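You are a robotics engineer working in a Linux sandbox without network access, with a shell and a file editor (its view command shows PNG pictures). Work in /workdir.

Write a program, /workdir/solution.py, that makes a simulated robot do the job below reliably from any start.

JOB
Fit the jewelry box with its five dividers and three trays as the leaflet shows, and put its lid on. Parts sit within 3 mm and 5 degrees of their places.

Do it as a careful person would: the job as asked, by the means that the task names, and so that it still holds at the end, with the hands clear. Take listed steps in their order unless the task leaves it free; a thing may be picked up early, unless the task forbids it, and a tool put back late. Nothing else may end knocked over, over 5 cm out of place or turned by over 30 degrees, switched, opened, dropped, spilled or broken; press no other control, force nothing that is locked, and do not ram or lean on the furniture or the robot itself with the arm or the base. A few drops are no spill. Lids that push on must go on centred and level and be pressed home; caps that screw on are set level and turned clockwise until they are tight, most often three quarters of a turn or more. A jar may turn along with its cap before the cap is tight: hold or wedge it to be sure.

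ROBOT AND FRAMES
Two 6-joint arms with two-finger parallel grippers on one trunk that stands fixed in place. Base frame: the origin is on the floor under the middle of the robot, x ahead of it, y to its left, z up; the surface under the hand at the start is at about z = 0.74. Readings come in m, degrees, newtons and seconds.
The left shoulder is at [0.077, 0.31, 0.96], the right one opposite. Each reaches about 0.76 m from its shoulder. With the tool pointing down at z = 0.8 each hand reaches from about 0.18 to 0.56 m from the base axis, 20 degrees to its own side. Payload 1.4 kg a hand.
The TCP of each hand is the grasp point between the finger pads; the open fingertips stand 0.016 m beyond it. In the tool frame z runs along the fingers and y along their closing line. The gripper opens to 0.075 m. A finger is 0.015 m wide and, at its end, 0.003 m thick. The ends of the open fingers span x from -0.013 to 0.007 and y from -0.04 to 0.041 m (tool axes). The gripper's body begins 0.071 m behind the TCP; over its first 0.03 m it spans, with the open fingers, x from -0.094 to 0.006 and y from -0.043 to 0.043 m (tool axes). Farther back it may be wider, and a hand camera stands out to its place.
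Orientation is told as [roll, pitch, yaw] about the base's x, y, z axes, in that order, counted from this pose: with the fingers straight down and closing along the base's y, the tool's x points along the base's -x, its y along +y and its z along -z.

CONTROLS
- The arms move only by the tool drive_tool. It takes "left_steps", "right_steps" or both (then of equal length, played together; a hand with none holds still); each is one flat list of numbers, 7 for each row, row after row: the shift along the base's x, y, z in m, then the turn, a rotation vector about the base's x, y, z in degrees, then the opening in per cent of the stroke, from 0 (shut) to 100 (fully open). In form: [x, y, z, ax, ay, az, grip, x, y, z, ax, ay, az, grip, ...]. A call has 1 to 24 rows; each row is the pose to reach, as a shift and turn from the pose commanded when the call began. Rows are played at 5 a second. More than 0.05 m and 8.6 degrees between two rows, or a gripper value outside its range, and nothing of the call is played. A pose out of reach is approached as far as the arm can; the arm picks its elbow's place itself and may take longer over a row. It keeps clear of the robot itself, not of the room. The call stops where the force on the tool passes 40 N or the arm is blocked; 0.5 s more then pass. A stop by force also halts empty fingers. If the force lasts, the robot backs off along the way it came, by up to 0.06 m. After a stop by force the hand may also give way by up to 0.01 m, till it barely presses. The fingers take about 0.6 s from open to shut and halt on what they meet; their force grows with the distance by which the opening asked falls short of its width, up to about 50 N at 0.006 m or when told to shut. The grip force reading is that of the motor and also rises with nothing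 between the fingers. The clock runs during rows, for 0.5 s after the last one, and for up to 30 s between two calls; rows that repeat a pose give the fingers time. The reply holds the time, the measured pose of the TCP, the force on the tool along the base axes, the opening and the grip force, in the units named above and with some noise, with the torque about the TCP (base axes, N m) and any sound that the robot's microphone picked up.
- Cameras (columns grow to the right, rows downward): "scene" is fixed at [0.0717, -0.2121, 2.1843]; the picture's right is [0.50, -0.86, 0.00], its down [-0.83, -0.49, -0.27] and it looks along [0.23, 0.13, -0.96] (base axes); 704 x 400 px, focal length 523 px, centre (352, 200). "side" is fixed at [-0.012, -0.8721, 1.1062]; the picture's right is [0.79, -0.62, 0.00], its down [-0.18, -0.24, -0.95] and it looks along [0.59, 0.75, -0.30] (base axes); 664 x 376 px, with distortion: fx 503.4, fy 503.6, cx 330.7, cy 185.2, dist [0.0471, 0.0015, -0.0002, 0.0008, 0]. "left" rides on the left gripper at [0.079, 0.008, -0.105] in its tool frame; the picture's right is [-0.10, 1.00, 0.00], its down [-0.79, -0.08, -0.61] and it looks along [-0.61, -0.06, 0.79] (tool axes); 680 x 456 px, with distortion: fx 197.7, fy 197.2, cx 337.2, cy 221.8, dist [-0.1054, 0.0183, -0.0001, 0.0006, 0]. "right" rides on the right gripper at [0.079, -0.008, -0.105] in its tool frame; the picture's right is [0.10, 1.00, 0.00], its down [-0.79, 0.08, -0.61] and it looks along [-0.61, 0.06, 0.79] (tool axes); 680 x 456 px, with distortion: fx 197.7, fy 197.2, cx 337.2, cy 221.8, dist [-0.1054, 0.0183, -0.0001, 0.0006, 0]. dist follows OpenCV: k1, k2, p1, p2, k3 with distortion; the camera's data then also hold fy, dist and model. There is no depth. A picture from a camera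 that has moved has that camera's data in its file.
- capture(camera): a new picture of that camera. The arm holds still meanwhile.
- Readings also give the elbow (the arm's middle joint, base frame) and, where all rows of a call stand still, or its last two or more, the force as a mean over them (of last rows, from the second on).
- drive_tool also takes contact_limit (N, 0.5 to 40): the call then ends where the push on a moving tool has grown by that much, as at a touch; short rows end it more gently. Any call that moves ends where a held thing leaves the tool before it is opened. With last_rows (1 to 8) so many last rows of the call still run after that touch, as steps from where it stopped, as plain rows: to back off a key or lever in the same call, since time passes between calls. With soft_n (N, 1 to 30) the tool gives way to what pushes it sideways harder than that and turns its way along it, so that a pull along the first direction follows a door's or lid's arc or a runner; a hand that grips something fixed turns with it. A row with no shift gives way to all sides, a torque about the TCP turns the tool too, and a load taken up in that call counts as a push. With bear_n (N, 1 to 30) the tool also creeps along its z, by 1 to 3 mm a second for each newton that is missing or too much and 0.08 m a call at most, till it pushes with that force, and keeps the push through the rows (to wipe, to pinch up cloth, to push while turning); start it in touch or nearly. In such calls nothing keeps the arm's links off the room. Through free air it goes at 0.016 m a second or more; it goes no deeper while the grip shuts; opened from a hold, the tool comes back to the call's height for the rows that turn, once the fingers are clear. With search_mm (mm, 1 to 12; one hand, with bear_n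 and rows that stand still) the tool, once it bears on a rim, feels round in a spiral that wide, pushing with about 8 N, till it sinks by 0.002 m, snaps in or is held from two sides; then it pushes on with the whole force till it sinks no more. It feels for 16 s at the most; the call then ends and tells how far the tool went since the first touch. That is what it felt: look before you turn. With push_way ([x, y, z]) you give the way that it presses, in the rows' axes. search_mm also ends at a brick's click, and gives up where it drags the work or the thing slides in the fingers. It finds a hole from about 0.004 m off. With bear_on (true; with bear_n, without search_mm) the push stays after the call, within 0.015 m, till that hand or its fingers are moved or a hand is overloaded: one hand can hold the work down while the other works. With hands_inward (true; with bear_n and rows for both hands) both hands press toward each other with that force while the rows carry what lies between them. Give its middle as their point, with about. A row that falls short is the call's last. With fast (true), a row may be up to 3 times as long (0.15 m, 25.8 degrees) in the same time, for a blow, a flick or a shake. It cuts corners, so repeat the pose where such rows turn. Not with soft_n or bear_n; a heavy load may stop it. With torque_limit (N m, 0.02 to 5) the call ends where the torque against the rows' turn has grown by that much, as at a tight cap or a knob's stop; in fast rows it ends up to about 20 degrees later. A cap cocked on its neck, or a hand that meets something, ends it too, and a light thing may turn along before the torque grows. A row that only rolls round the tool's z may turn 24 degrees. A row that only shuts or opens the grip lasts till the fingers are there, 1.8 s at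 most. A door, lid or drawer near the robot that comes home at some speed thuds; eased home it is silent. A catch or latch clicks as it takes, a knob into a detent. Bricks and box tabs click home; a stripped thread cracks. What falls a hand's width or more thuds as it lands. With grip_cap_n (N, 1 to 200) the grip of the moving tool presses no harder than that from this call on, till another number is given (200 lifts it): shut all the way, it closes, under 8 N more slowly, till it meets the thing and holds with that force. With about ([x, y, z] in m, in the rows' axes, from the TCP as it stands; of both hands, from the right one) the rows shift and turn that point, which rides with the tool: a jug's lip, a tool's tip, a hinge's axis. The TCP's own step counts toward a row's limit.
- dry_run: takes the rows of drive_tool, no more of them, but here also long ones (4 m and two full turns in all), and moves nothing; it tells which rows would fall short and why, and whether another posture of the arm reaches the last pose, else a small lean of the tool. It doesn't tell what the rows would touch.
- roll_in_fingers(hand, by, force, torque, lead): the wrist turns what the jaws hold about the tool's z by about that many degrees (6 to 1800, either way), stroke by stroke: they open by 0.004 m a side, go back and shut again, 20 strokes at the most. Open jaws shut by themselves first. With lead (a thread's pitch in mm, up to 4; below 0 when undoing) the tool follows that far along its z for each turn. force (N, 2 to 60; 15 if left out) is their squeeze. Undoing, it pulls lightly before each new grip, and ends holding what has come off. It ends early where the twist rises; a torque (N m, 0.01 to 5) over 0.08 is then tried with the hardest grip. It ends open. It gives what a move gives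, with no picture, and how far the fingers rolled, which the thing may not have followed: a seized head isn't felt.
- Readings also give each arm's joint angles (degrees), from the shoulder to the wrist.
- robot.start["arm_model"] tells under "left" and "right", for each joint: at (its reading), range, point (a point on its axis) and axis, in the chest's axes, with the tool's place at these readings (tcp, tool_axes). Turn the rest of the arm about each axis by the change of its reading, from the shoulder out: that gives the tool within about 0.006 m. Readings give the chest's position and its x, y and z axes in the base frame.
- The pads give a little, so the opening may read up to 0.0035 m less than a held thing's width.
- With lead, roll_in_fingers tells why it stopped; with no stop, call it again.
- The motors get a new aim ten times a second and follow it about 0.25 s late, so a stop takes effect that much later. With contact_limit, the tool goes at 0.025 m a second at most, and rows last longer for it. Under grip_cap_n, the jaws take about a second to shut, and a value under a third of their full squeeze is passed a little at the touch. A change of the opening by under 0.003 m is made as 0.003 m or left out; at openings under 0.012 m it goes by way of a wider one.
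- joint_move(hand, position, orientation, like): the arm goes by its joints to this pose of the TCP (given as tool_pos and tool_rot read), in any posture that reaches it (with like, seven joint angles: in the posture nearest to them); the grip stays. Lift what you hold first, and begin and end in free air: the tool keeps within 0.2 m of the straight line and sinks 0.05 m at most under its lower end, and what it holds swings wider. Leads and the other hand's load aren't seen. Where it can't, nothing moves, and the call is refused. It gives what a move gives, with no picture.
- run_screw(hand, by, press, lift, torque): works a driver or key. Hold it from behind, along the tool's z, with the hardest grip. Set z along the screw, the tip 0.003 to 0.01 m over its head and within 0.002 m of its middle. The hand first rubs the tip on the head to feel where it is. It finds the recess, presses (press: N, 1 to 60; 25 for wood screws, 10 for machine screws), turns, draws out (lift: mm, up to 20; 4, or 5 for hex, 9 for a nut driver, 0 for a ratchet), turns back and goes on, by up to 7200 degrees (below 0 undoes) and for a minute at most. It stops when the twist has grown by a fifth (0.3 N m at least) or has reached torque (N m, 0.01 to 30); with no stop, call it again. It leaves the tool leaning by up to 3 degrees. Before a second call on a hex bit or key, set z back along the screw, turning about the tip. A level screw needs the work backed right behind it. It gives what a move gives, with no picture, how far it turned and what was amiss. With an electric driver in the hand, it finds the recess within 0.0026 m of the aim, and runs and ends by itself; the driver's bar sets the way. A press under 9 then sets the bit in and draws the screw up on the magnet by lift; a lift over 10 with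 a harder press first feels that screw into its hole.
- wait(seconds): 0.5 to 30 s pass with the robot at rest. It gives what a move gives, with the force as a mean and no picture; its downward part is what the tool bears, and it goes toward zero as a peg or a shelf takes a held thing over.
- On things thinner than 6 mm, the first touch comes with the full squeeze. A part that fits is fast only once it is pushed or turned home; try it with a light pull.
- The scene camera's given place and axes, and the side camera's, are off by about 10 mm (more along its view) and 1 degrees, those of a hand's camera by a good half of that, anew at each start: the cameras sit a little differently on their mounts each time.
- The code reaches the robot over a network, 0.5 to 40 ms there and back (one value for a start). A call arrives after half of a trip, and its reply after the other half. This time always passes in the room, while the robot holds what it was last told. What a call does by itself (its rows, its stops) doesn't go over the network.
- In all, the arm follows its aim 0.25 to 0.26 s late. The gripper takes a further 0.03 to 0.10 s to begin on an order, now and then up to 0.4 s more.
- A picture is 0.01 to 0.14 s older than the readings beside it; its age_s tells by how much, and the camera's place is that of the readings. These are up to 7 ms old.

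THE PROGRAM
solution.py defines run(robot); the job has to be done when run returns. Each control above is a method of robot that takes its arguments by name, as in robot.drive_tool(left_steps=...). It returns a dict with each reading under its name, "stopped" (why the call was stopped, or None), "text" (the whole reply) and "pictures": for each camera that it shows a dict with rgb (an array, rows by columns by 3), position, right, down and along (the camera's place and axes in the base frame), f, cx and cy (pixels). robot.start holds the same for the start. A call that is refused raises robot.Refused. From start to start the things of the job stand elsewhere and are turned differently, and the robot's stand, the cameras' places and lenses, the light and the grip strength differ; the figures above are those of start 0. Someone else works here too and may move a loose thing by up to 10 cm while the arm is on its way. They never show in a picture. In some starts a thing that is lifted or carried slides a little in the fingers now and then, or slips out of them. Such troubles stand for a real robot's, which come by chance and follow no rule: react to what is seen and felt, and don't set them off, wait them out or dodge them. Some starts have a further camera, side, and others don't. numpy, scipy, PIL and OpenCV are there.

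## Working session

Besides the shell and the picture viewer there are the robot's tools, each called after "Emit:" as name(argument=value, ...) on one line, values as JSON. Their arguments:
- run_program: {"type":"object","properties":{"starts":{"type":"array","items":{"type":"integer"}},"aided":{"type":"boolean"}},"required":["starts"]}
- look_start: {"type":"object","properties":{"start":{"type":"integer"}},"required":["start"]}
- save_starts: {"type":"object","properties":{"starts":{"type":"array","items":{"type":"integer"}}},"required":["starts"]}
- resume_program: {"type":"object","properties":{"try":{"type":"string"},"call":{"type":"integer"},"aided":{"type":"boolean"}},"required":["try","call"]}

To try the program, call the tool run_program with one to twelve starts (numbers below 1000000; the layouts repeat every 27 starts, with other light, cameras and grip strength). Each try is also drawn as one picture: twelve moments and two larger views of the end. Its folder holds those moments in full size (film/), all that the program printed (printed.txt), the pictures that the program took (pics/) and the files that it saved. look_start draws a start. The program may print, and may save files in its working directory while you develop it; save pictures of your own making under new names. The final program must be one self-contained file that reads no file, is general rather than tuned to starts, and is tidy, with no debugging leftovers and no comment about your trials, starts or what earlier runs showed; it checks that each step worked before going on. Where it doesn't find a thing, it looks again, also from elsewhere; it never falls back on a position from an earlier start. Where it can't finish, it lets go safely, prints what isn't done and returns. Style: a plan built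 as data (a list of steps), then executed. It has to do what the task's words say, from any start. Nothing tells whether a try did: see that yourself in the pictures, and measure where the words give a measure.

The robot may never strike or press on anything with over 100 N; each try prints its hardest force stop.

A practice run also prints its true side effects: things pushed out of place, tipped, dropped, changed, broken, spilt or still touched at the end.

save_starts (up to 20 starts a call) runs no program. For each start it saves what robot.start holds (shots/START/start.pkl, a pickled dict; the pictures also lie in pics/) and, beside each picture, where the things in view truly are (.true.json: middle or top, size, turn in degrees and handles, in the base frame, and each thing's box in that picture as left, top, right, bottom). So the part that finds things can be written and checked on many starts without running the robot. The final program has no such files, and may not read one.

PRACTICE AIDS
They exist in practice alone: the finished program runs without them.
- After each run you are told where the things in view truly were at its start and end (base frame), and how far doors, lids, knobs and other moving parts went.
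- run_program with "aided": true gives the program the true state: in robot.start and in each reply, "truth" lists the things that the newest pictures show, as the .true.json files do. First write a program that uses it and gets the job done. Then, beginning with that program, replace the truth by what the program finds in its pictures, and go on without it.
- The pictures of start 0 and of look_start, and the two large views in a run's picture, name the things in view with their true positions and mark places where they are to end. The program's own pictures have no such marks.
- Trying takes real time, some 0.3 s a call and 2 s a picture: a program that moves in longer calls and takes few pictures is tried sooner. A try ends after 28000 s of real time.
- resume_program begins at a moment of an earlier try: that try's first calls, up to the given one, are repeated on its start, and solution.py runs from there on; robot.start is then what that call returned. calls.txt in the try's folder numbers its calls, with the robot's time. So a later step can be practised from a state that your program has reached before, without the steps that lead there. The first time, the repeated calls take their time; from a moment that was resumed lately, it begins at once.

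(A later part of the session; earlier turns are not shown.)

View /workdir/tmp/m0.png

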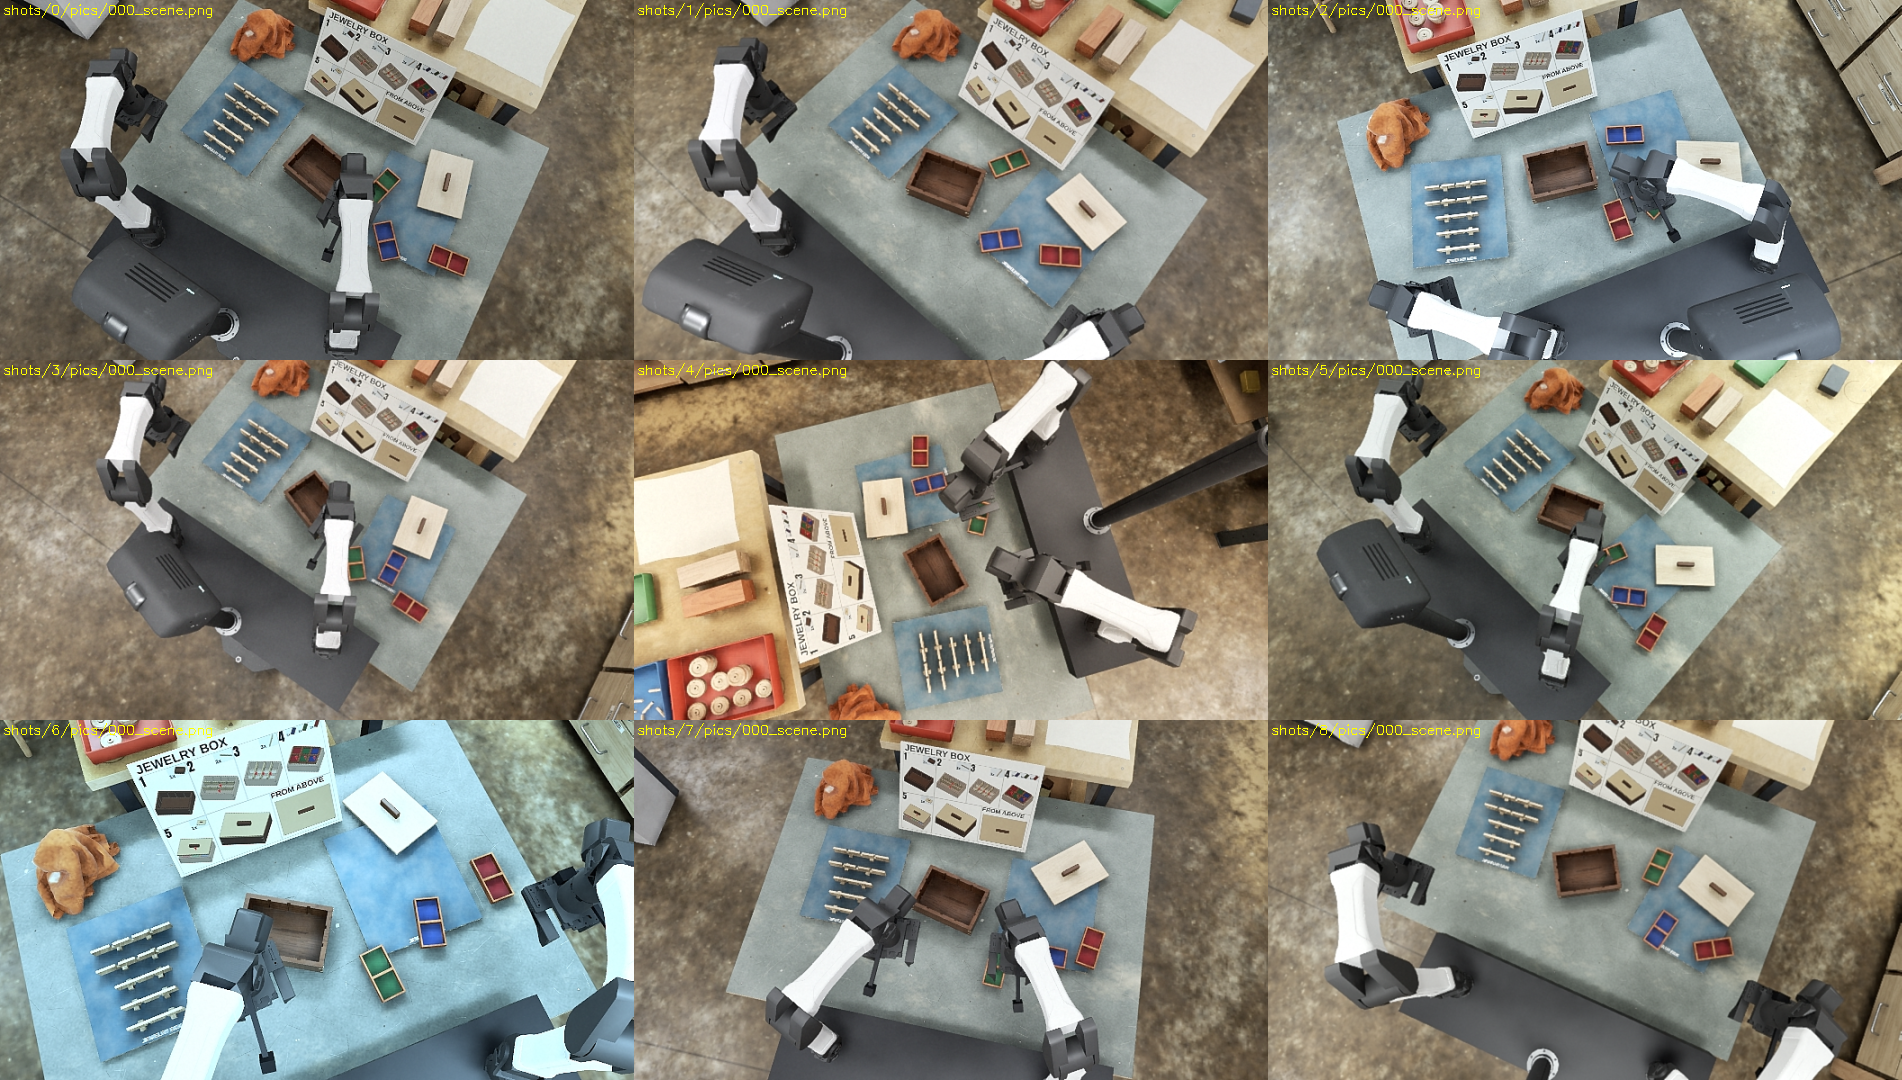

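View /workdir/tmp/a.png

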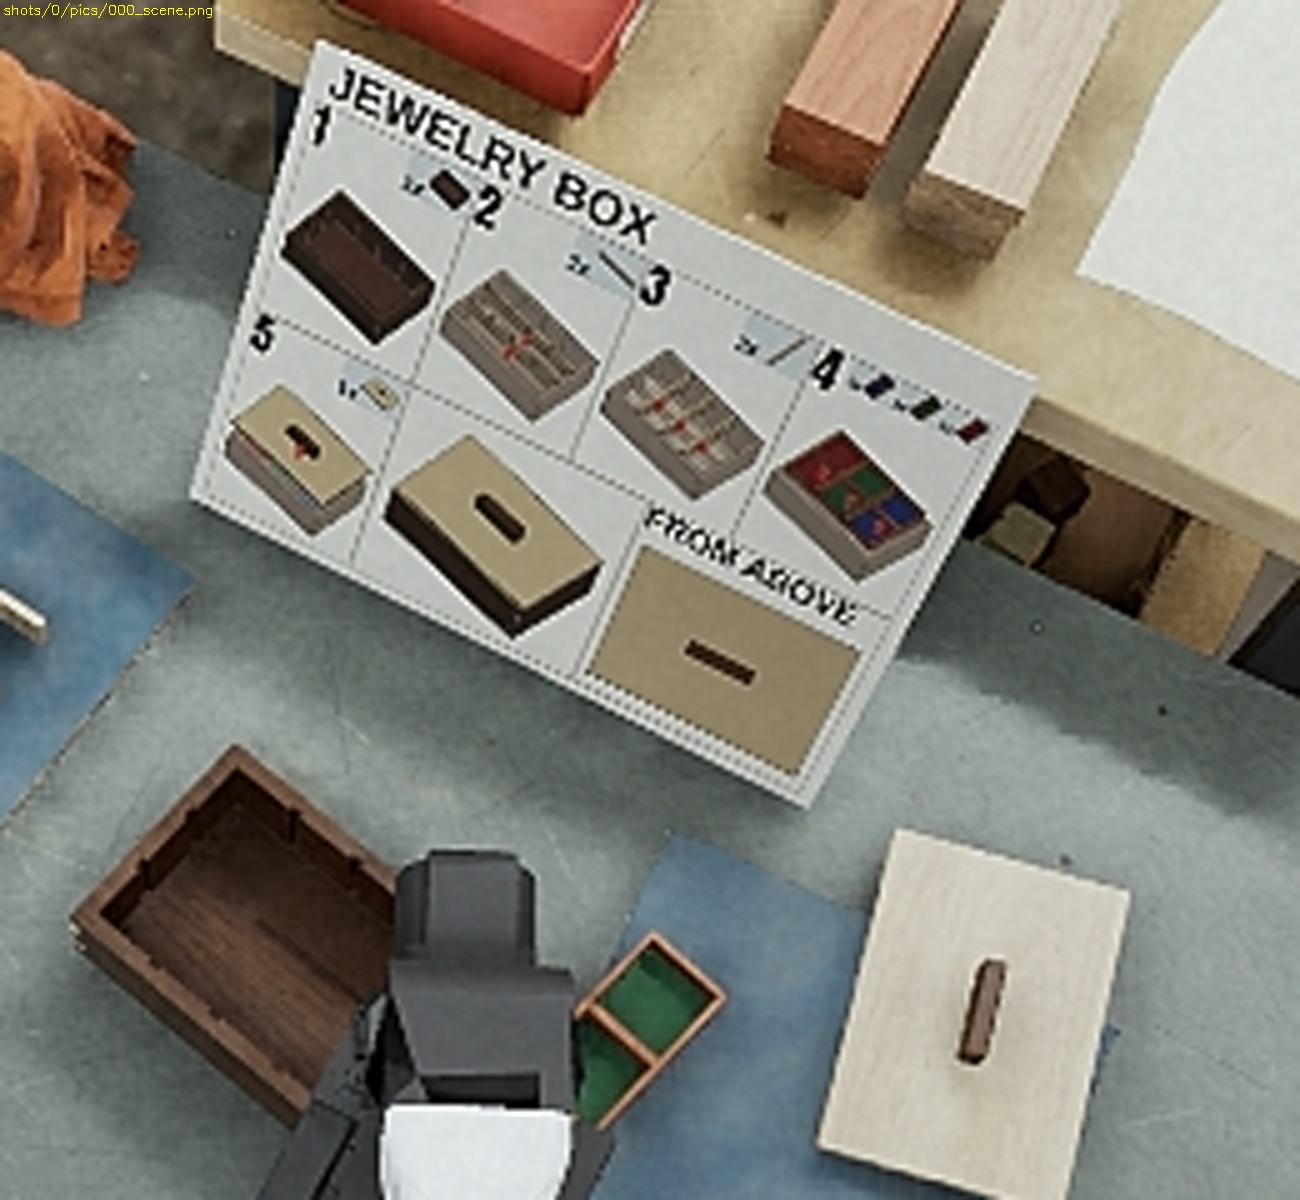

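View /workdir/tmp/m1.png

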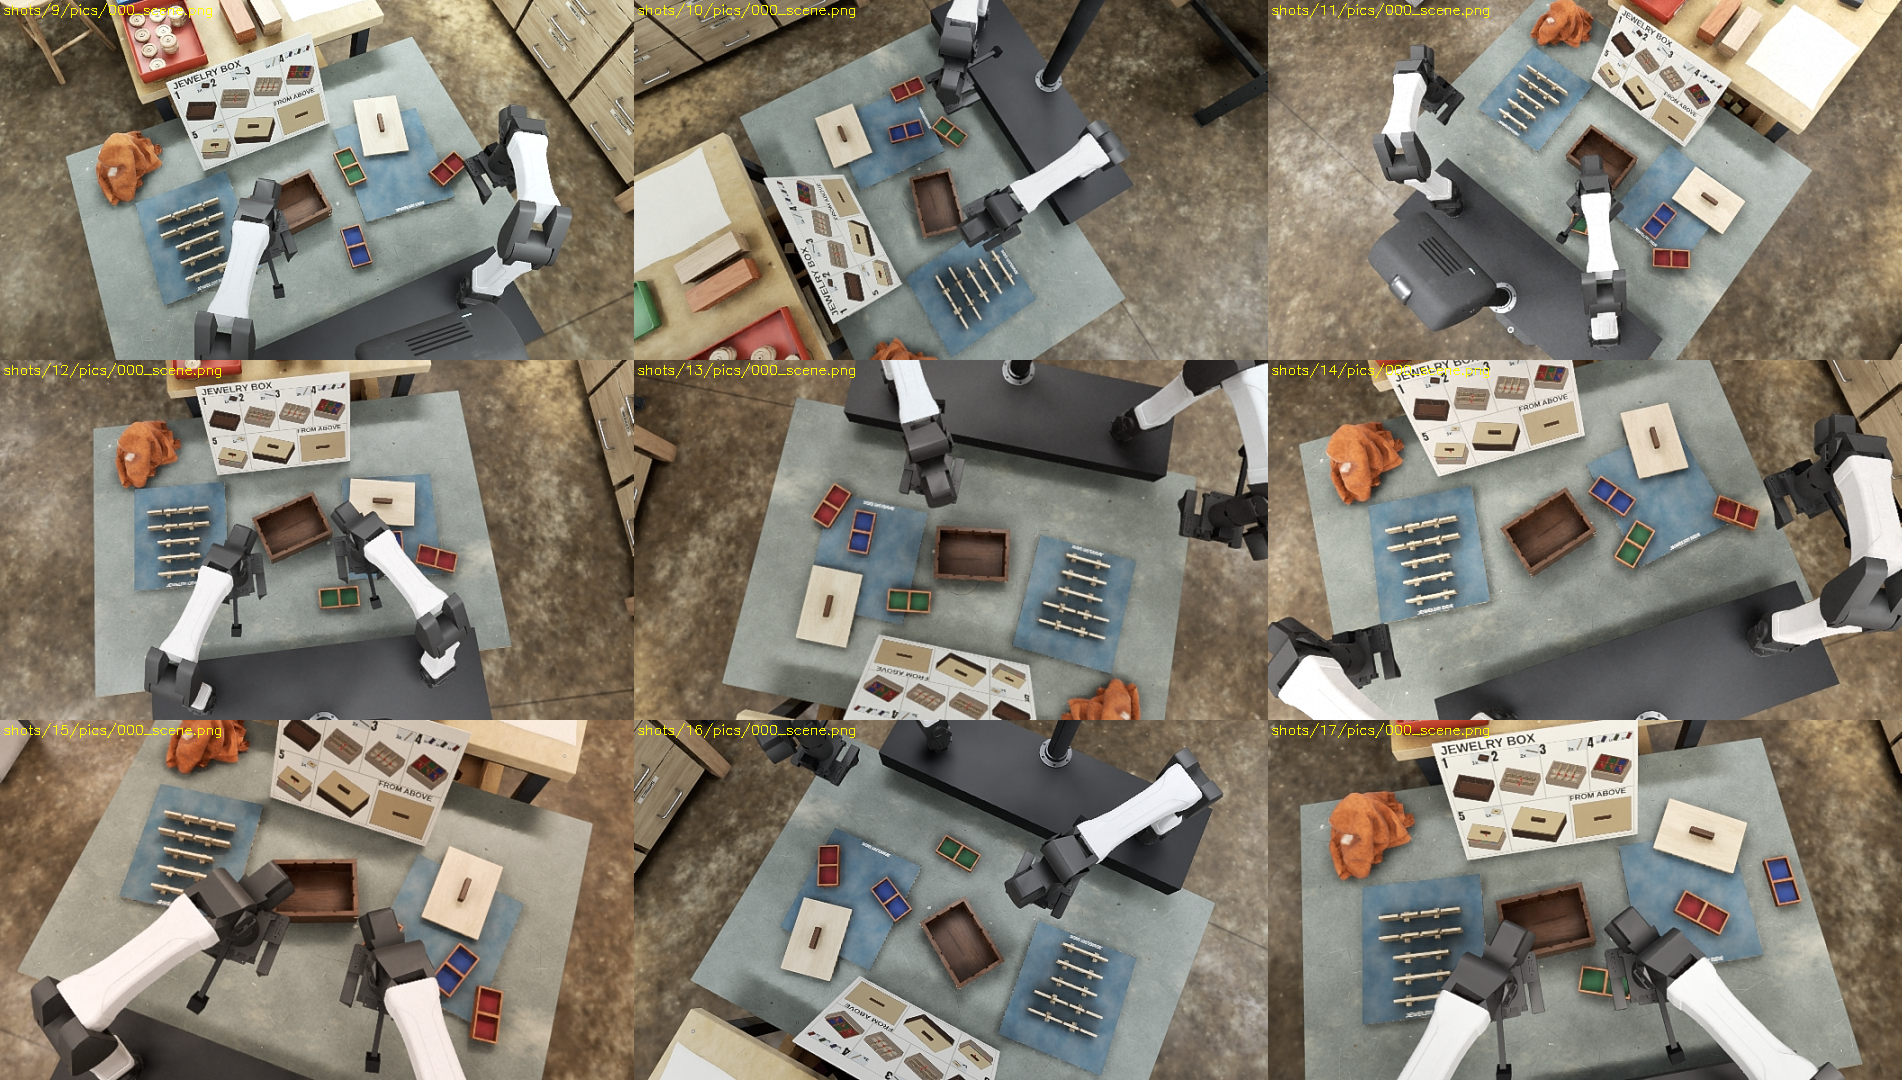

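View /workdir/tmp/m2.png

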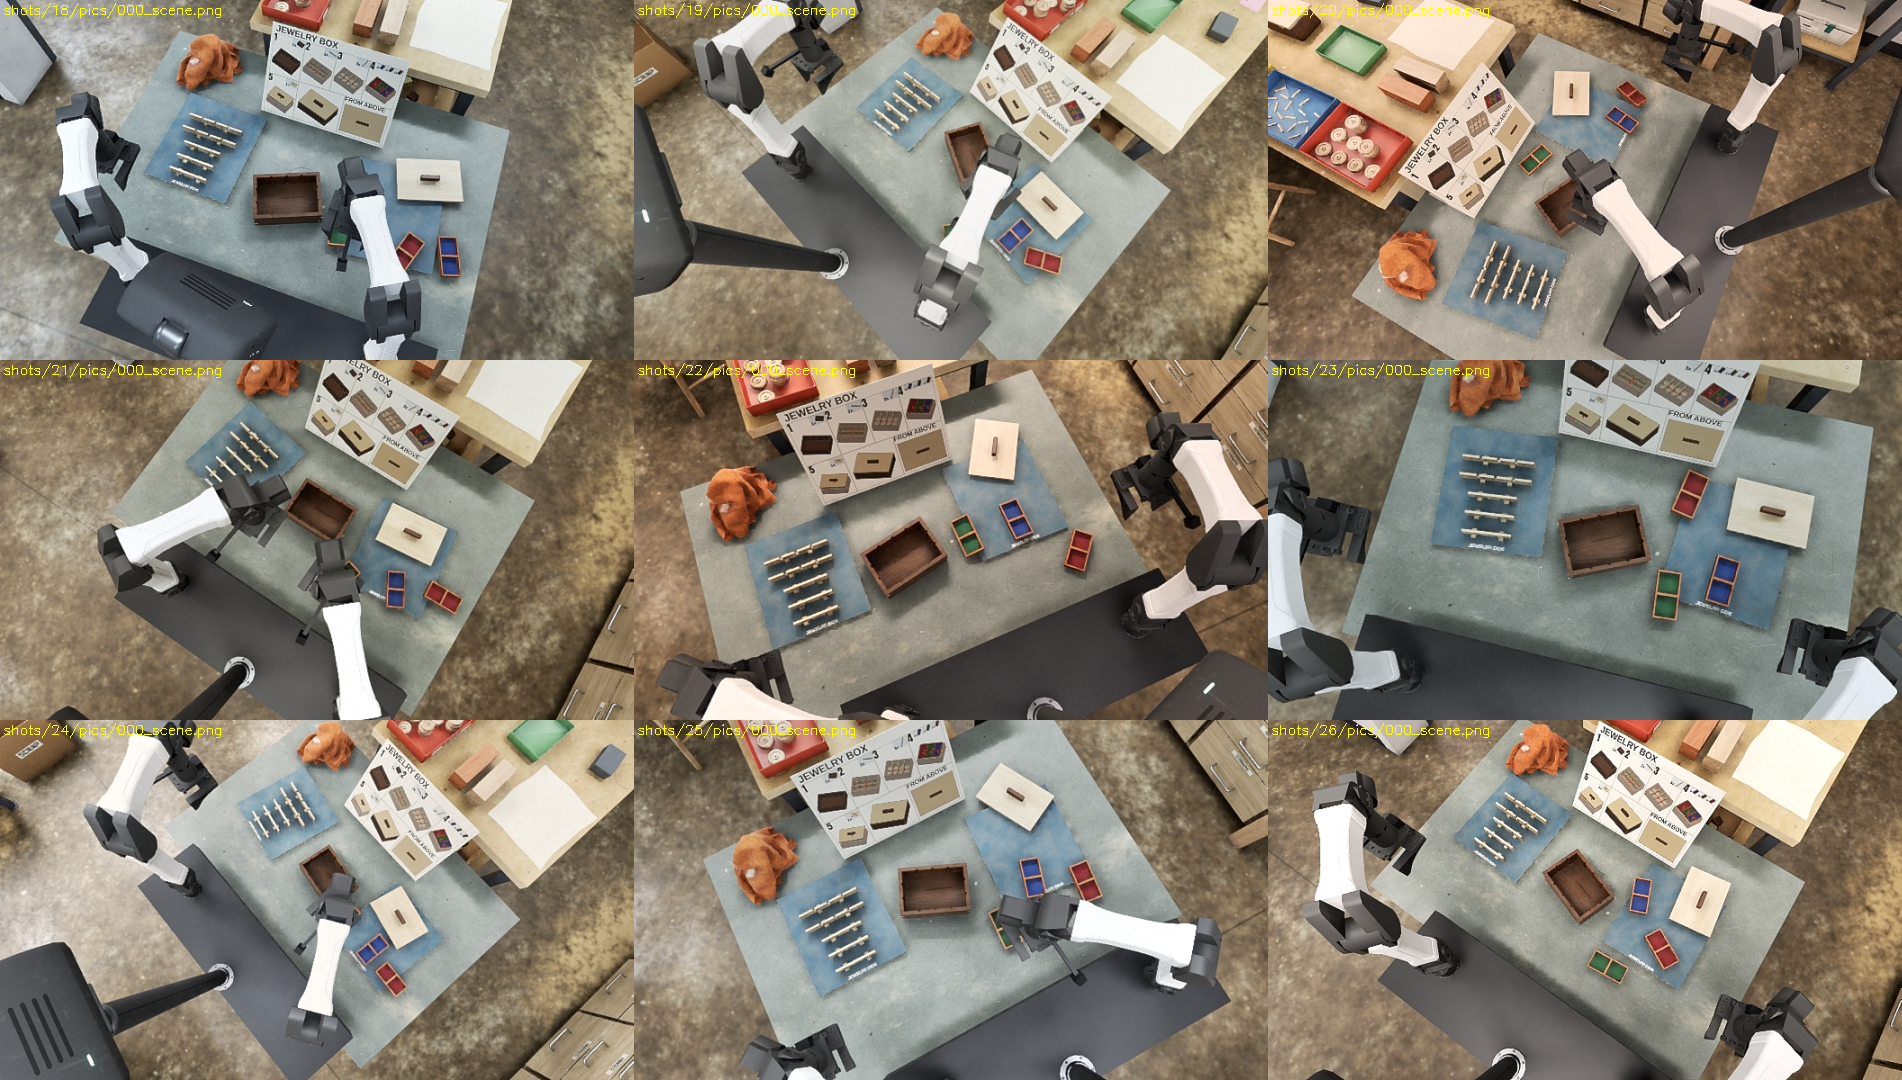

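Emit:
look_start(start=6)

```text
time_s: 0.0
left_tool_pos: [0.3213, 0.0919, 0.9748]
left_tool_rot: [-0.5, -0.1, -0.5]
left_force: [-0.5, 0.5, -0.5]
left_torque: [0.01, -0.01, 0.03]
left_gripper_width: 0.0751
left_grasp_force: 0.0
left_joint angles: [34.2, 21.4, 0.0, 80.3, 78.0, 89.6, 33.7]
left_elbow: [0.156, 0.2351, 1.206]
right_tool_pos: [0.2474, -0.4777, 0.9742]
right_tool_rot: [0.0, 0.7, -0.4]
right_force: [-0.1, -0.2, -1.3]
right_torque: [0.03, -0.01, 0.02]
right_gripper_width: 0.0751
right_grasp_force: 0.1
right_joint angles: [-37.4, 4.8, 0.0, 101.1, 74.7, 90.4, -36.9]
right_elbow: [0.0931, -0.325, 1.2229]
chest position: [0.0, -0.0, 0.9599]
chest axes: [[1.0, 0.0, 0.0], [0.0, 1.0, 0.0], [0.0, 0.0, 1.0]]
pictures: runs/003_start6/pics/000_scene.png, runs/003_start6/pics/000_right.png, runs/003_start6/pics/000_left.png, runs/003_start6/pics/000_side.png
```

```bash
cd /workdir; python3 - <<'EOF'
import json,pickle,glob,numpy as np
names=set()
for i in range(27):
    T={}
    for f in glob.glob(f'shots/{i}/pics/*.true.json'):
        for x in json.load(open(f))['things']:
            T[(x['name'],tuple(x['centre']))]=x; names.add(x['name'])
    s=pickle.load(open(f'shots/{i}/start.pkl','rb'))
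    def g(n):
        l=[x for k,x in T.items() if k[0]==n]
        return ' '.join('(%.2f %.2f %4d t%d)'%(x['centre'][0],x['centre'][1],x['yaw'],x['tilt']) for x in l) or '-'
    print(i,'B',g('jewelry box'),'DB',g('divider board'),'R',g('red-lined tray'),'G',g('green-lined tray'),'Bl',g('blue-lined tray'),'L',g('jewelry box lid'), 'side' in s['pictures'])
print(names)
EOF
```

```text
0 B (0.49 -0.01 -102 t0) DB (0.53 0.31  -97 t0) R (0.43 -0.48 -172 t7) G (0.54 -0.20 -105 t0) Bl (0.39 -0.29  -50 t0) L (0.65 -0.37   12 t0) True
1 B (0.50 0.11  -72 t0) DB - R (0.55 -0.28   35 t0) G (0.68 0.01 -117 t0) Bl (0.47 -0.12   48 t0) L (0.71 -0.26   78 t0) True
2 B (0.51 0.12  -97 t0) DB (0.52 0.45 -104 t0) R (0.32 0.01   88 t10) G (0.35 -0.09  -65 t8) Bl (0.56 -0.11  162 t0) L (0.39 -0.32 -111 t4) True
3 B (0.46 0.00 -109 t0) DB (0.52 0.31  -92 t0) R (0.33 -0.47 -180 t12) G (0.35 -0.23  130 t0) Bl (0.41 -0.35  -85 t0) L (0.60 -0.35   11 t0) True
4 B (0.48 0.01  -76 t0) DB (0.52 0.30  -95 t0) R (0.43 -0.41  165 t0) G (0.29 -0.12  -29 t0) Bl (0.43 -0.29  -90 t0) L (0.60 -0.24   82 t0) True
5 B (0.49 0.06  -68 t0) DB (0.52 0.35  -91 t0) R (0.38 -0.43  101 t6) G (0.47 -0.15 -113 t0) Bl (0.41 -0.29   37 t0) L (0.63 -0.36  -48 t0) True
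6 B (0.49 -0.01 -121 t0) DB (0.53 0.32  -89 t0) R (0.44 -0.52  -90 t0) G (0.33 -0.18   95 t5) Bl (0.39 -0.33   74 t0) L (0.69 -0.36 -161 t5) True
7 B (0.55 0.08 -104 t0) DB - R (0.49 -0.36   80 t0) G (0.38 -0.10  -93 t5) Bl (0.44 -0.23   -2 t0) L (0.72 -0.27  130 t0) True
8 B (0.52 0.11  -59 t0) DB (0.57 0.41  -84 t0) R (0.45 -0.35 -148 t0) G (0.62 -0.09  -93 t12) Bl (0.44 -0.17   78 t0) L (0.63 -0.29   73 t0) True
9 B (0.50 0.01  -86 t0) DB (0.54 0.28  -91 t0) R (0.44 -0.48   19 t7) G (0.56 -0.21   91 t0) Bl (0.33 -0.12   83 t0) L (0.65 -0.35  165 t0) True
10 B (0.47 0.16 -105 t0) DB (0.52 0.45  -88 t0) R (0.36 -0.26   86 t0) G (0.31 -0.04   23 t5) Bl (0.44 -0.12 -104 t0) L (0.64 -0.21  -96 t0) True
11 B (0.50 0.06  -88 t0) DB (0.54 0.40  -87 t0) R (0.38 -0.32   36 t0) G (0.29 -0.05   23 t0) Bl (0.45 -0.22  -91 t0) L (0.62 -0.30   92 t0) True
12 B (0.52 0.03  -72 t0) DB (0.54 0.36  -92 t0) R (0.38 -0.39  158 t0) G (0.30 -0.09  178 t0) Bl (0.42 -0.27  -93 t0) L (0.57 -0.26   79 t0) True
13 B (0.46 -0.02  -82 t0) DB (0.53 0.29  -94 t0) R (0.40 -0.43 -110 t0) G (0.62 -0.17 -173 t8) Bl (0.46 -0.34   91 t0) L (0.67 -0.38    0 t0) True
14 B (0.47 0.09  -74 t0) DB (0.52 0.40  -96 t0) R (0.38 -0.41  143 t7) G (0.38 -0.12 -139 t0) Bl (0.52 -0.10  -53 t0) L (0.64 -0.27   -4 t0) True
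15 B (0.56 0.09  -70 t0) DB - R (0.42 -0.37  -83 t10) G (0.50 -0.09   75 t0) Bl (0.49 -0.27 -112 t0) L (0.68 -0.25  176 t0) True
16 B (0.52 -0.00 -123 t0) DB (0.52 0.31  -85 t0) R (0.49 -0.43  -62 t0) G (0.29 -0.12   -5 t0) Bl (0.50 -0.23  154 t0) L (0.68 -0.36 -168 t0) True
17 B (0.52 0.02  -87 t0) DB (0.52 0.30  -93 t0) R (0.49 -0.34  141 t0) G (0.37 -0.09  161 t0) Bl (0.54 -0.56   91 t0) L (0.68 -0.39 -119 t0) True
18 B (0.45 0.08  -67 t0) DB (0.54 0.39  -92 t0) R (0.41 -0.30   71 t0) G (0.42 -0.10  100 t15) Bl (0.44 -0.42  110 t7) L (0.66 -0.31  -73 t0) True
19 B (0.52 -0.02 -117 t0) DB (0.52 0.30  -85 t0) R (0.41 -0.44   27 t0) G (0.29 -0.19   51 t5) Bl (0.41 -0.33  -94 t0) L (0.57 -0.34  -94 t0) True
20 B (0.45 0.10 -116 t0) DB (0.52 0.40  -82 t0) R (0.45 -0.41 -112 t6) G (0.64 0.00  162 t0) Bl (0.43 -0.28   78 t0) L (0.66 -0.30  -64 t0) True
21 B (0.49 0.07  -90 t0) DB (0.52 0.40 -101 t0) R (0.47 -0.41    3 t5) G (0.34 -0.11   74 t11) Bl (0.41 -0.27  -61 t0) L (0.59 -0.22  -83 t0) True
22 B (0.47 0.17  -78 t0) DB (0.53 0.45  -90 t0) R (0.30 -0.31   48 t0) G (0.46 -0.03   91 t13) Bl (0.45 -0.18  -90 t0) L (0.69 -0.22  -30 t0) True
23 B (0.46 -0.04  -65 t0) DB (0.53 0.26  -84 t0) R (0.63 -0.23   79 t0) G (0.37 -0.22  -85 t0) Bl (0.43 -0.34  -95 t0) L (0.63 -0.43  -91 t0) True
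24 B (0.47 0.04  -97 t0) DB (0.52 0.35 -100 t0) R (0.40 -0.40  178 t0) G (0.41 -0.12   89 t12) Bl (0.41 -0.28  -92 t0) L (0.57 -0.25   79 t0) True
25 B (0.55 0.09 -113 t0) DB (0.59 0.39  -90 t0) R (0.37 -0.31  -96 t7) G (0.36 -0.04   86 t10) Bl (0.45 -0.18   72 t0) L (0.70 -0.26   27 t0) True
26 B (0.48 0.14 -109 t0) DB (0.54 0.46  -92 t0) R (0.46 -0.18  152 t0) G (0.32 -0.07 -174 t0) Bl (0.57 -0.04  113 t0) L (0.67 -0.21    8 t0) True
{'divider board', 'red-lined tray', 'jewelry box lid', 'long divider', 'jewelry box', 'green-lined tray', 'short divider', 'tray board', 'blue-lined tray'}
```

View /workdir/runs/003_start6/pics/000_left.png

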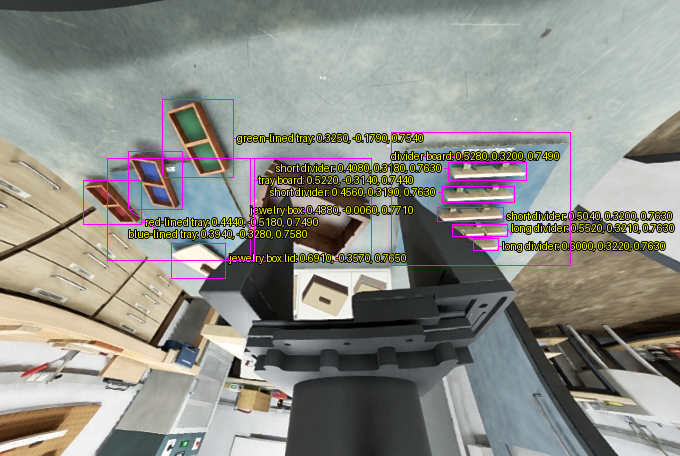

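```bash
cd /workdir; cat > tmp/kin0.py <<'EOF'
import pickle, numpy as np
from scipy.spatial.transform import Rotation as Rot
np.set_printoptions(precision=4,suppress=True,linewidth=160)
def zero_model(m):
    # rotate back to all-zero readings
    P=[np.array(p,float) for p in m['point']]; A=[np.array(a,float) for a in m['axis']]
    tcp=np.array(m['tcp']); R=np.array(m['tool_axes']).T
    for j in range(7):
        if j==2: continue
        a=A[j]/np.linalg.norm(A[j]); Q=Rot.from_rotvec(-np.radians(m['at'][j])*a).as_matrix()
        for k in range(j+1,7):
            P[k]=P[j]+Q@(P[k]-P[j]); A[k]=Q@A[k]
        tcp=P[j]+Q@(tcp-P[j]); R=Q@R
    return P,A,tcp,R
for i in (0,1,6):
    s=pickle.load(open(f'shots/{i}/start.pkl','rb'))
    for h in ('left','right'):
        P,A,t,R=zero_model(s['arm_model'][h])
        print(i,h); 
        for p,a in zip(P,A): print('  ',p,a)
        print('  tcp',t,R.T.tolist().__repr__()[:0]); print(R.T)
EOF
python3 tmp/kin0.py | head -52
```

```text
0 left
   [ 0.06    0.3    -0.0409] [ 0.  0. -1.]
   [0.08 0.3  0.  ] [0.0001 1.     0.    ]
   [0.08 0.3  0.  ] [0. 0. 0.]
   [0.08  0.3   0.264] [0.0001 1.     0.    ]
   [0.0201 0.3    0.509 ] [ 0.0001  1.     -0.    ]
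   [-0.0194  0.3     0.583 ] [-1.      0.0001  0.0001]
   [0.0201 0.2647 0.583 ] [0.0001 1.     0.    ]
  tcp [0.0641 0.1337 0.583 ] 
[[ 1.     -0.     -0.0001]
 [ 0.0001 -0.0001  1.    ]
 [-0.0001 -1.     -0.    ]]
0 right
   [ 0.06   -0.3    -0.0409] [0. 0. 1.]
   [ 0.08 -0.3  -0.  ] [0.     1.0001 0.    ]
   [ 0.08 -0.3  -0.  ] [0. 0. 0.]
   [ 0.08   -0.3     0.2641] [ 0.      1.0001 -0.    ]
   [ 0.0201 -0.3     0.509 ] [0.     1.0001 0.    ]
   [-0.0194 -0.3     0.583 ] [0.9999 0.     0.    ]
   [ 0.0201 -0.2647  0.583 ] [-0.0001  1.     -0.    ]
  tcp [ 0.0641 -0.1337  0.583 ] 
[[ 1.      0.0001  0.    ]
 [ 0.0001 -0.     -1.    ]
 [-0.0001  1.     -0.    ]]
1 left
   [ 0.06    0.3    -0.0409] [ 0.  0. -1.]
   [0.08 0.3  0.  ] [0.0001 1.     0.    ]
   [0.08 0.3  0.  ] [0. 0. 0.]
   [0.08  0.3   0.264] [ 0.0001  1.     -0.    ]
   [0.0199 0.3    0.509 ] [ 0.0001  1.     -0.    ]
   [-0.0195  0.3     0.5831] [-1.      0.0001 -0.0001]
   [0.0199 0.2647 0.5831] [ 0.0001  1.     -0.0001]
  tcp [0.064  0.1337 0.5831] 
[[ 1.0001 -0.0001  0.0001]
 [-0.0001  0.      1.    ]
 [-0.0001 -1.      0.0001]]
1 right
   [ 0.06   -0.3    -0.0409] [0. 0. 1.]
   [ 0.08 -0.3   0.  ] [0.0001 1.     0.    ]
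   [ 0.08 -0.3   0.  ] [0. 0. 0.]
   [ 0.0801 -0.3     0.264 ] [0.0001 1.     0.    ]
   [ 0.0201 -0.3     0.5089] [0.0001 1.     0.    ]
   [-0.0194 -0.3     0.583 ] [ 1.     -0.0001 -0.    ]
   [ 0.02   -0.2647  0.583 ] [ 0.0001  1.     -0.0001]
  tcp [ 0.0641 -0.1337  0.583 ] 
[[ 1.     -0.     -0.    ]
 [ 0.     -0.0001 -1.    ]
 [ 0.0001  1.     -0.0001]]
6 left
   [ 0.06    0.3    -0.0409] [ 0.  0. -1.]
   [ 0.08    0.2999 -0.    ] [-0.  1.  0.]
   [ 0.08    0.2999 -0.    ] [0. 0. 0.]
```

```bash
cd /workdir; cat > tmp/kin.py <<'EOF'
import numpy as np
from scipy.spatial.transform import Rotation as Rot
DOWN=np.diag([-1.,1.,-1.])
def rot(v): return Rot.from_rotvec(np.asarray(v,float)).as_matrix()
def rz(d): return rot([0,0,np.radians(d)])
def ry(d): return rot([0,np.radians(d),0])
def rx(d): return rot([np.radians(d),0,0])
def rpy(r): return Rot.from_euler('xyz',r,degrees=True).as_matrix()@DOWN
L1=0.264; L2=np.hypot(0.06,0.245); A2=np.degrees(np.arctan2(0.06,0.245)); L3=0.074
OFF=np.array([0.044,0,0.1663])
def ik(hand,p,R):
    s=1 if hand=='left' else -1
    W=p-R@OFF-np.array([0.06,0.3*s,0.96])
    az=np.arctan2(W[1],W[0]); e=np.array([np.cos(az),np.sin(az),0]); n=np.array([-e[1],e[0],0])
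    z=R[:,2]; zr,zz=z@e,z[2]; h=np.hypot(zr,zz)
    r=W@e-0.02-L3*zr/h; u=W[2]-L3*zz/h
    d=np.hypot(r,u)
    c=np.clip((d*d-L1*L1-L2*L2)/(2*L1*L2),-1,1); b=np.degrees(np.arccos(c))
    q2=np.degrees(np.arctan2(r,u)-np.arctan2(L2*np.sin(np.radians(b)),L1+L2*c))
    q3=b+A2
    q4=np.degrees(np.arctan2(zr,zz))%360-q2-q3
    q5=90+s*np.degrees(np.arcsin(z@n))
    a5=np.cross(n,z); a5/=np.linalg.norm(a5)
    x0=a5; y0=np.cross(z,x0)
    roll=np.degrees(np.arctan2(R[:,0]@y0,R[:,0]@x0))
    return np.array([-s*np.degrees(az),q2,q3,q4,q5,-s*roll]), L1+L2-d
if __name__=='__main__':
    import pickle
    np.set_printoptions(precision=3,suppress=True,linewidth=160)
    for i in (0,1,6):
        s=pickle.load(open(f'shots/{i}/start.pkl','rb'))
        for h in ('left','right'):
            print(ik(h,np.array(s[h+'_tool_pos']),rpy(s[h+'_tool_rot'])),s[h+'_joint angles'])
EOF
python3 tmp/kin.py
```

```text
(array([-30.842,   5.47 ,  93.581,  81.279,  90.425, -30.341]), np.float64(0.12018457834615714)) [-30.8, 5.5, 0.0, 93.6, 81.3, 90.4, -30.3]
(array([27.063,  9.712, 83.812, 86.027, 89.554, 26.664]), np.float64(0.09344069899212487)) [27.1, 9.7, 0.0, 83.9, 86.0, 89.6, 26.7]
(array([-43.13 ,   5.136,  87.766,  87.049,  90.497, -42.631]), np.float64(0.10390454975287378)) [-43.1, 5.2, 0.0, 87.7, 87.1, 90.5, -42.6]
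(array([-23.896,   5.256, 100.992,  74.317,  90.46 , -23.195]), np.float64(0.1424010015306661)) [-23.9, 5.2, 0.0, 101.0, 74.3, 90.5, -23.2]
(array([34.166, 21.349, 80.302, 77.988, 89.639, 33.667]), np.float64(0.08456869537741041)) [34.2, 21.4, 0.0, 80.3, 78.0, 89.6, 33.7]
(array([-37.331,   4.826, 101.006,  74.727,  90.421, -36.929]), np.float64(0.14244579071528812)) [-37.4, 4.8, 0.0, 101.1, 74.7, 90.4, -36.9]
```

```bash
cd /workdir; cat > tmp/reach.py <<'EOF'
import json,pickle,glob,numpy as np,sys
sys.path.insert(0,'tmp')
from kin import *
def things(i):
    T={}
    for f in glob.glob(f'shots/{i}/pics/*.true.json'):
        for x in json.load(open(f))['things']:
            T[(x['name'],tuple(x['centre']))]=x
    return list(T.values())
LO=np.array([-148,-88,2,-88,2,-118]);HI=np.array([173,118,175,88,178,118])
def ok(h,p,R,m=0.004):
    q,s=ik(h,np.array(p),R); return s>m and (q>LO+2).all() and (q<HI-2).all()
def mintilt(h,p,yaw,roll=False):
    best=None
    for fl in (0,180):
        for t in sorted(range(-70,71,2),key=abs):
            R=rz(yaw+fl)@(rx(t) if roll else ry(-t))@DOWN
            if ok(h,p,R) and ok(h,np.array(p)+[0,0,0.05],R):
                if best is None or abs(t)<abs(best[1]): best=((yaw+fl+180)%360-180,t)
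                break
    return best
if __name__=='__main__':
  for i in range(27):
    T=things(i); g=lambda n:[x for x in T if x['name']==n]
    b=g('jewelry box')[0]; c=np.array(b['centre']); yw=b['yaw']; ex=rz(yw)@[1,0,0]; ey=rz(yw)@[0,1,0]
    c[2]=0.78
    out=f'{i} '
    out+='LD'+str([mintilt('left',x['centre'][:2]+[0.78],x['yaw'],True) for x in g('long divider')])
    out+=' putL'+str([mintilt('left',c+s*0.021*ey,yw) for s in(-1,1)])
    out+=' putS'+str([mintilt('left',c+s*0.046*ex,yw+90) for s in(-1,1)])
    out+=' trayR'+str([mintilt('right',c+s*0.06*ex+[0,0,0.02],yw) for s in(-1,1)])
    out+=' lidR'+str([mintilt('right',c+[0,0,0.05],yw+a) for a in(0,90)])
    l=g('jewelry box lid')[0]
    out+=' pick'+str([mintilt('right',l['centre'][:2]+[0.78],l['yaw']+a) for a in(0,90)])
    print(out.replace('.0','').replace(', ',','))
EOF
python3 tmp/reach.py
```

```text
0 LD[(-97,0),(-97,6)] putL[(78,0),(78,-8)] putS[(-12,8),(-12,18)] trayR[(78,26),(78,0)] lidR[(78,14),(-12,16)] pick[(12,30),None]
1 LD[(-92,4),(-92,16)] putL[(-72,0),(-72,4)] putS[(18,0),(18,10)] trayR[(108,70),None] lidR[(-72,-66),(18,36)] pick[None,(-12,42)]
2 LD[(-104,-2),(-104,2)] putL[(-97,0),(-97,0)] putS[(-7,2),(-7,6)] trayR[(83,56),(83,32)] lidR[(83,46),(-7,52)] pick[(-111,0),(-21,0)]
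3 LD[(-92,0),(-92,2)] putL[(-109,0),(71,0)] putS[(-19,2),(-19,10)] trayR[(71,20),(71,0)] lidR[(71,8),(-19,8)] pick[(11,16),(101,-10)]
4 LD[(-95,0),(-95,4)] putL[(-76,6),(-76,14)] putS[(14,0),(14,22)] trayR[(-76,-12),(-76,0)] lidR[(-76,-6),(14,18)] pick[(82,52),(-8,18)]
5 LD[(-91,0),(-91,4)] putL[(-68,2),(-68,8)] putS[(22,0),(22,18)] trayR[(-68,-50),None] lidR[None,(22,26)] pick[(-48,28),(42,30)]
6 LD[(-89,0),(-89,6)] putL[(-121,0),None] putS[(-31,12),(-31,14)] trayR[(59,26),(59,0)] lidR[(59,14),(149,0)] pick[(19,40),None]
7 LD[(-91,6),(-91,18)] putL[(76,0),None] putS[(-14,16),(-14,20)] trayR[(76,56),(76,30)] lidR[(76,46),(-14,54)] pick[(-50,70),(40,54)]
8 LD[(-84,8),(-84,18)] putL[(-59,0),(-59,8)] putS[(31,0),(31,16)] trayR[None,None] lidR[None,(31,36)] pick[(73,70),(-17,24)]
9 LD[(-91,0),(-91,8)] putL[(-86,10),(-86,22)] putS[(4,6),(4,24)] trayR[(94,34),(-86,0)] lidR[(-86,-6),(4,20)] pick[(-15,28),None]
10 LD[(-88,0),(-88,6)] putL[(-105,0),(-105,0)] putS[(-15,0),(-15,0)] trayR[(75,54),(75,26)] lidR[(75,42),None] pick[None,(-6,28)]
11 LD[(-87,0),(-87,10)] putL[(-88,0),(92,0)] putS[(2,0),(2,12)] trayR[(92,44),(-88,-10)] lidR[(92,36),(2,30)] pick[None,(2,20)]
12 LD[(-92,0),(-92,8)] putL[(-72,12),(-72,20)] putS[(18,6),(18,30)] trayR[(-72,-50),None] lidR[None,(18,26)] pick[(-101,0),(-11,10)]
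13 LD[(-94,0),(-94,6)] putL[(-82,6),(-82,14)] putS[(8,0),(8,22)] trayR[(-82,-10),(-82,0)] lidR[(-82,0),(8,6)] pick[(0,34),None]
14 LD[(-96,0),(-96,4)] putL[(-74,0),(-74,0)] putS[(16,0),(16,4)] trayR[(-74,-30),(-74,-8)] lidR[(-74,-24),(16,26)] pick[(-4,26),None]
15 LD[(-83,6),(-83,18)] putL[(-70,14),(-70,24)] putS[(20,10),(20,30)] trayR[None,None] lidR[None,(20,42)] pick[(-4,36),None]
16 LD[(-85,0),(95,-2)] putL[None,None] putS[(-33,18),(-33,20)] trayR[(57,32),(57,6)] lidR[(57,22),(147,-16)] pick[(12,38),None]
17 LD[(-93,0),(-93,4)] putL[(-87,14),(93,-16)] putS[(3,10),(3,26)] trayR[(93,42),(-87,0)] lidR[(-87,-16),(3,26)] pick[None,(-29,38)]
18 LD[(-92,0),(-92,8)] putL[(-67,0),(-67,0)] putS[(23,0),(23,0)] trayR[(-67,-20),(-67,0)] lidR[(-67,-14),(23,20)] pick[None,(17,30)]
19 LD[(-85,0),(-85,4)] putL[None,None] putS[(-27,20),(-27,24)] trayR[(63,30),(63,2)] lidR[(63,20),(153,-8)] pick[(-94,0),(-4,10)]
20 LD[(-82,0),(-82,6)] putL[(-116,0),(-116,0)] putS[(-26,0),(-26,0)] trayR[(64,34),(64,8)] lidR[(64,24),(154,-40)] pick[(116,-48),(26,32)]
21 LD[(-101,0),(-101,2)] putL[(-90,0),(90,0)] putS[(0,0),(0,8)] trayR[(90,42),(90,18)] lidR[(90,34),(0,30)] pick[None,(7,16)]
22 LD[(-90,0),(-90,8)] putL[(-78,0),(-78,0)] putS[(12,0),(12,0)] trayR[(102,64),(-78,-24)] lidR[(102,56),(12,44)] pick[(-30,46),(60,58)]
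23 LD[(-84,0),(96,-6)] putL[(-65,10),(-65,16)] putS[(25,0),(-155,-28)] trayR[(-65,0),(-65,0)] lidR[(-65,0),(25,4)] pick[None,(-1,28)]
24 LD[(-100,0),(-100,2)] putL[(-97,0),(83,0)] putS[(-7,0),(-7,8)] trayR[(83,28),(83,2)] lidR[(83,18),(-7,18)] pick[(-101,0),(-11,10)]
25 LD[(-90,10),(-90,22)] putL[(-113,0),None] putS[(-23,14),(-23,14)] trayR[(67,56),(67,28)] lidR[(67,44),None] pick[(27,42),None]
26 LD[(-92,0),(-92,12)] putL[(-109,0),(-109,0)] putS[(-19,0),(-19,0)] trayR[(71,50),(71,22)] lidR[(71,38),None] pick[(8,34),None]
```

```bash
cd /workdir; cat > tmp/base.py <<'EOF'
import numpy as np, pickle, time
from scipy.spatial.transform import Rotation as Rot
np.set_printoptions(precision=4,suppress=True,linewidth=160)
DOWN=np.diag([-1.,1.,-1.])
def rot(v): return Rot.from_rotvec(np.asarray(v,float)).as_matrix()
def rv(R): return Rot.from_matrix(R).as_rotvec()
def rz(d): return rot([0,0,np.radians(d)])
def ry(d): return rot([0,np.radians(d),0])
def rx(d): return rot([np.radians(d),0,0])
def rpy(r): return Rot.from_euler('xyz',r,degrees=True).as_matrix()@DOWN
class X:
    def __init__(s,robot):
        s.r=robot; s.last=robot.start; s.log=[]; s.grip={'left':100,'right':100}
        s.cmd={h:s.pose(h) for h in('left','right')}
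        s.truth=robot.start.get('truth')
    def pose(s,h): return np.array(s.last[h+'_tool_pos']),rpy(s.last[h+'_tool_rot'])
    def rec(s,tag,r):
        if 'left_tool_pos' in r or 'right_tool_pos' in r: s.last={**s.last,**r}
        s.log.append((tag,dict(r),{h:s.cmd[h] for h in s.cmd}))
    def save(s): pickle.dump(s.log,open('log.pkl','wb'))
    def go(s,h,p,R=None,grip=None,step=0.03,astep=7,hold=0,say=True,**kw):
        p=np.array(p,float); p0,R0=s.cmd[h]
        if R is None: R=R0
        if grip is not None: s.grip[h]=grip
        d=p-p0; w=np.degrees(rv(R@R0.T))
        n=max(1,int(np.ceil(max(np.linalg.norm(d)/step,np.linalg.norm(w)/astep))))
        if n+hold>24:
            s.go(h,p0+d/2,rot(np.radians(w/2))@R0,None,step,astep,0,False,**kw); return s.go(h,p,R,None,step,astep,hold,say,**kw)
        rows=[]
        for i in range(1,n+1+hold):
            f=min(i/n,1); rows+=list(d*f)+list(w*f)+[s.grip[h]]
        r=s.r.drive_tool(**{h+'_steps':[float(x) for x in rows]},**kw)
        s.cmd[h]=(p,R); s.rec('go',r)
        q,Q=s.pose(h)
        if say: print('t%.1f'%r['time_s'],h,'cmd',p,'err mm',(q-p)*1000,'deg',np.degrees(rv(Q@R.T)).round(1),'F',r[h+'_force'],'w',r[h+'_gripper_width'],'stop',r['stopped'])
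        return r
    def cap(s,c,tag=''):
        r=s.r.capture(camera=c); s.rec('cap_'+c+tag,r); return r
    def thing(s,n):
        t=s.truth['things'] if isinstance(s.truth,dict) else s.truth
        return [x for x in t if x['name']==n]
EOF
cat tmp/base.py > solution.py; cat >> solution.py <<'EOF'
def run(robot):
    x=X(robot)
    print(str(robot.start['truth'])[:300])
    b=x.thing('jewelry box')[0]; c=np.array(b['centre'])
    r=x.go('right',[0.25,-0.45,1.0]); print(r['text']); print(r.keys())
    r=x.cap('scene'); print(r['text']); print(r.keys())
    x.go('left',[0.45,0.31,0.90],DOWN); x.cap('left')
    x.go('left',[0.48,0.32,0.82],DOWN); x.cap('left')
    x.go('left',[0.53,0.32,0.82],ry(-15)@DOWN); x.cap('left')
    x.go('left',[0.50,0.32,0.83],rz(-90)@DOWN); x.cap('left')
    x.go('left',[0.50,0.26,0.81],rz(-90)@DOWN); x.cap('left')
    x.go('left',[0.45,0.15,0.90],rz(-50)@DOWN); x.cap('left')
    x.go('left',[0.47,0.0,0.87],rz(-100)@DOWN); x.cap('left')
    x.go('left',[0.47,-0.02,0.84],rz(-100)@DOWN); x.cap('left')
    x.go('left',[0.46,0.02,0.86],rz(-12)@DOWN); x.cap('left')
    x.go('left',[0.48,0.02,0.84],rz(-12)@ry(-10)@DOWN); x.cap('left')
    x.go('left',[0.56,0.08,0.98],rz(-20)@ry(-25)@DOWN); x.cap('left')
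    x.go('left',[0.35,0.35,1.0],DOWN)
    x.go('right',[0.42,-0.29,0.86],DOWN); x.cap('right')
    x.go('right',[0.42,-0.29,0.80],DOWN); x.cap('right')
    x.go('right',[0.45,-0.45,0.82],DOWN); x.cap('right')
    x.go('right',[0.52,-0.37,0.84],DOWN); x.cap('right')
    x.go('right',[0.63,-0.37,0.83],ry(-30)@DOWN); x.cap('right')
    x.go('right',[0.4,-0.37,0.95],DOWN)
    x.go('right',[0.4,-0.37,0.95],DOWN,grip=0,hold=3); x.cap('right')
    x.save()
EOF
```

```text
(no output)
```

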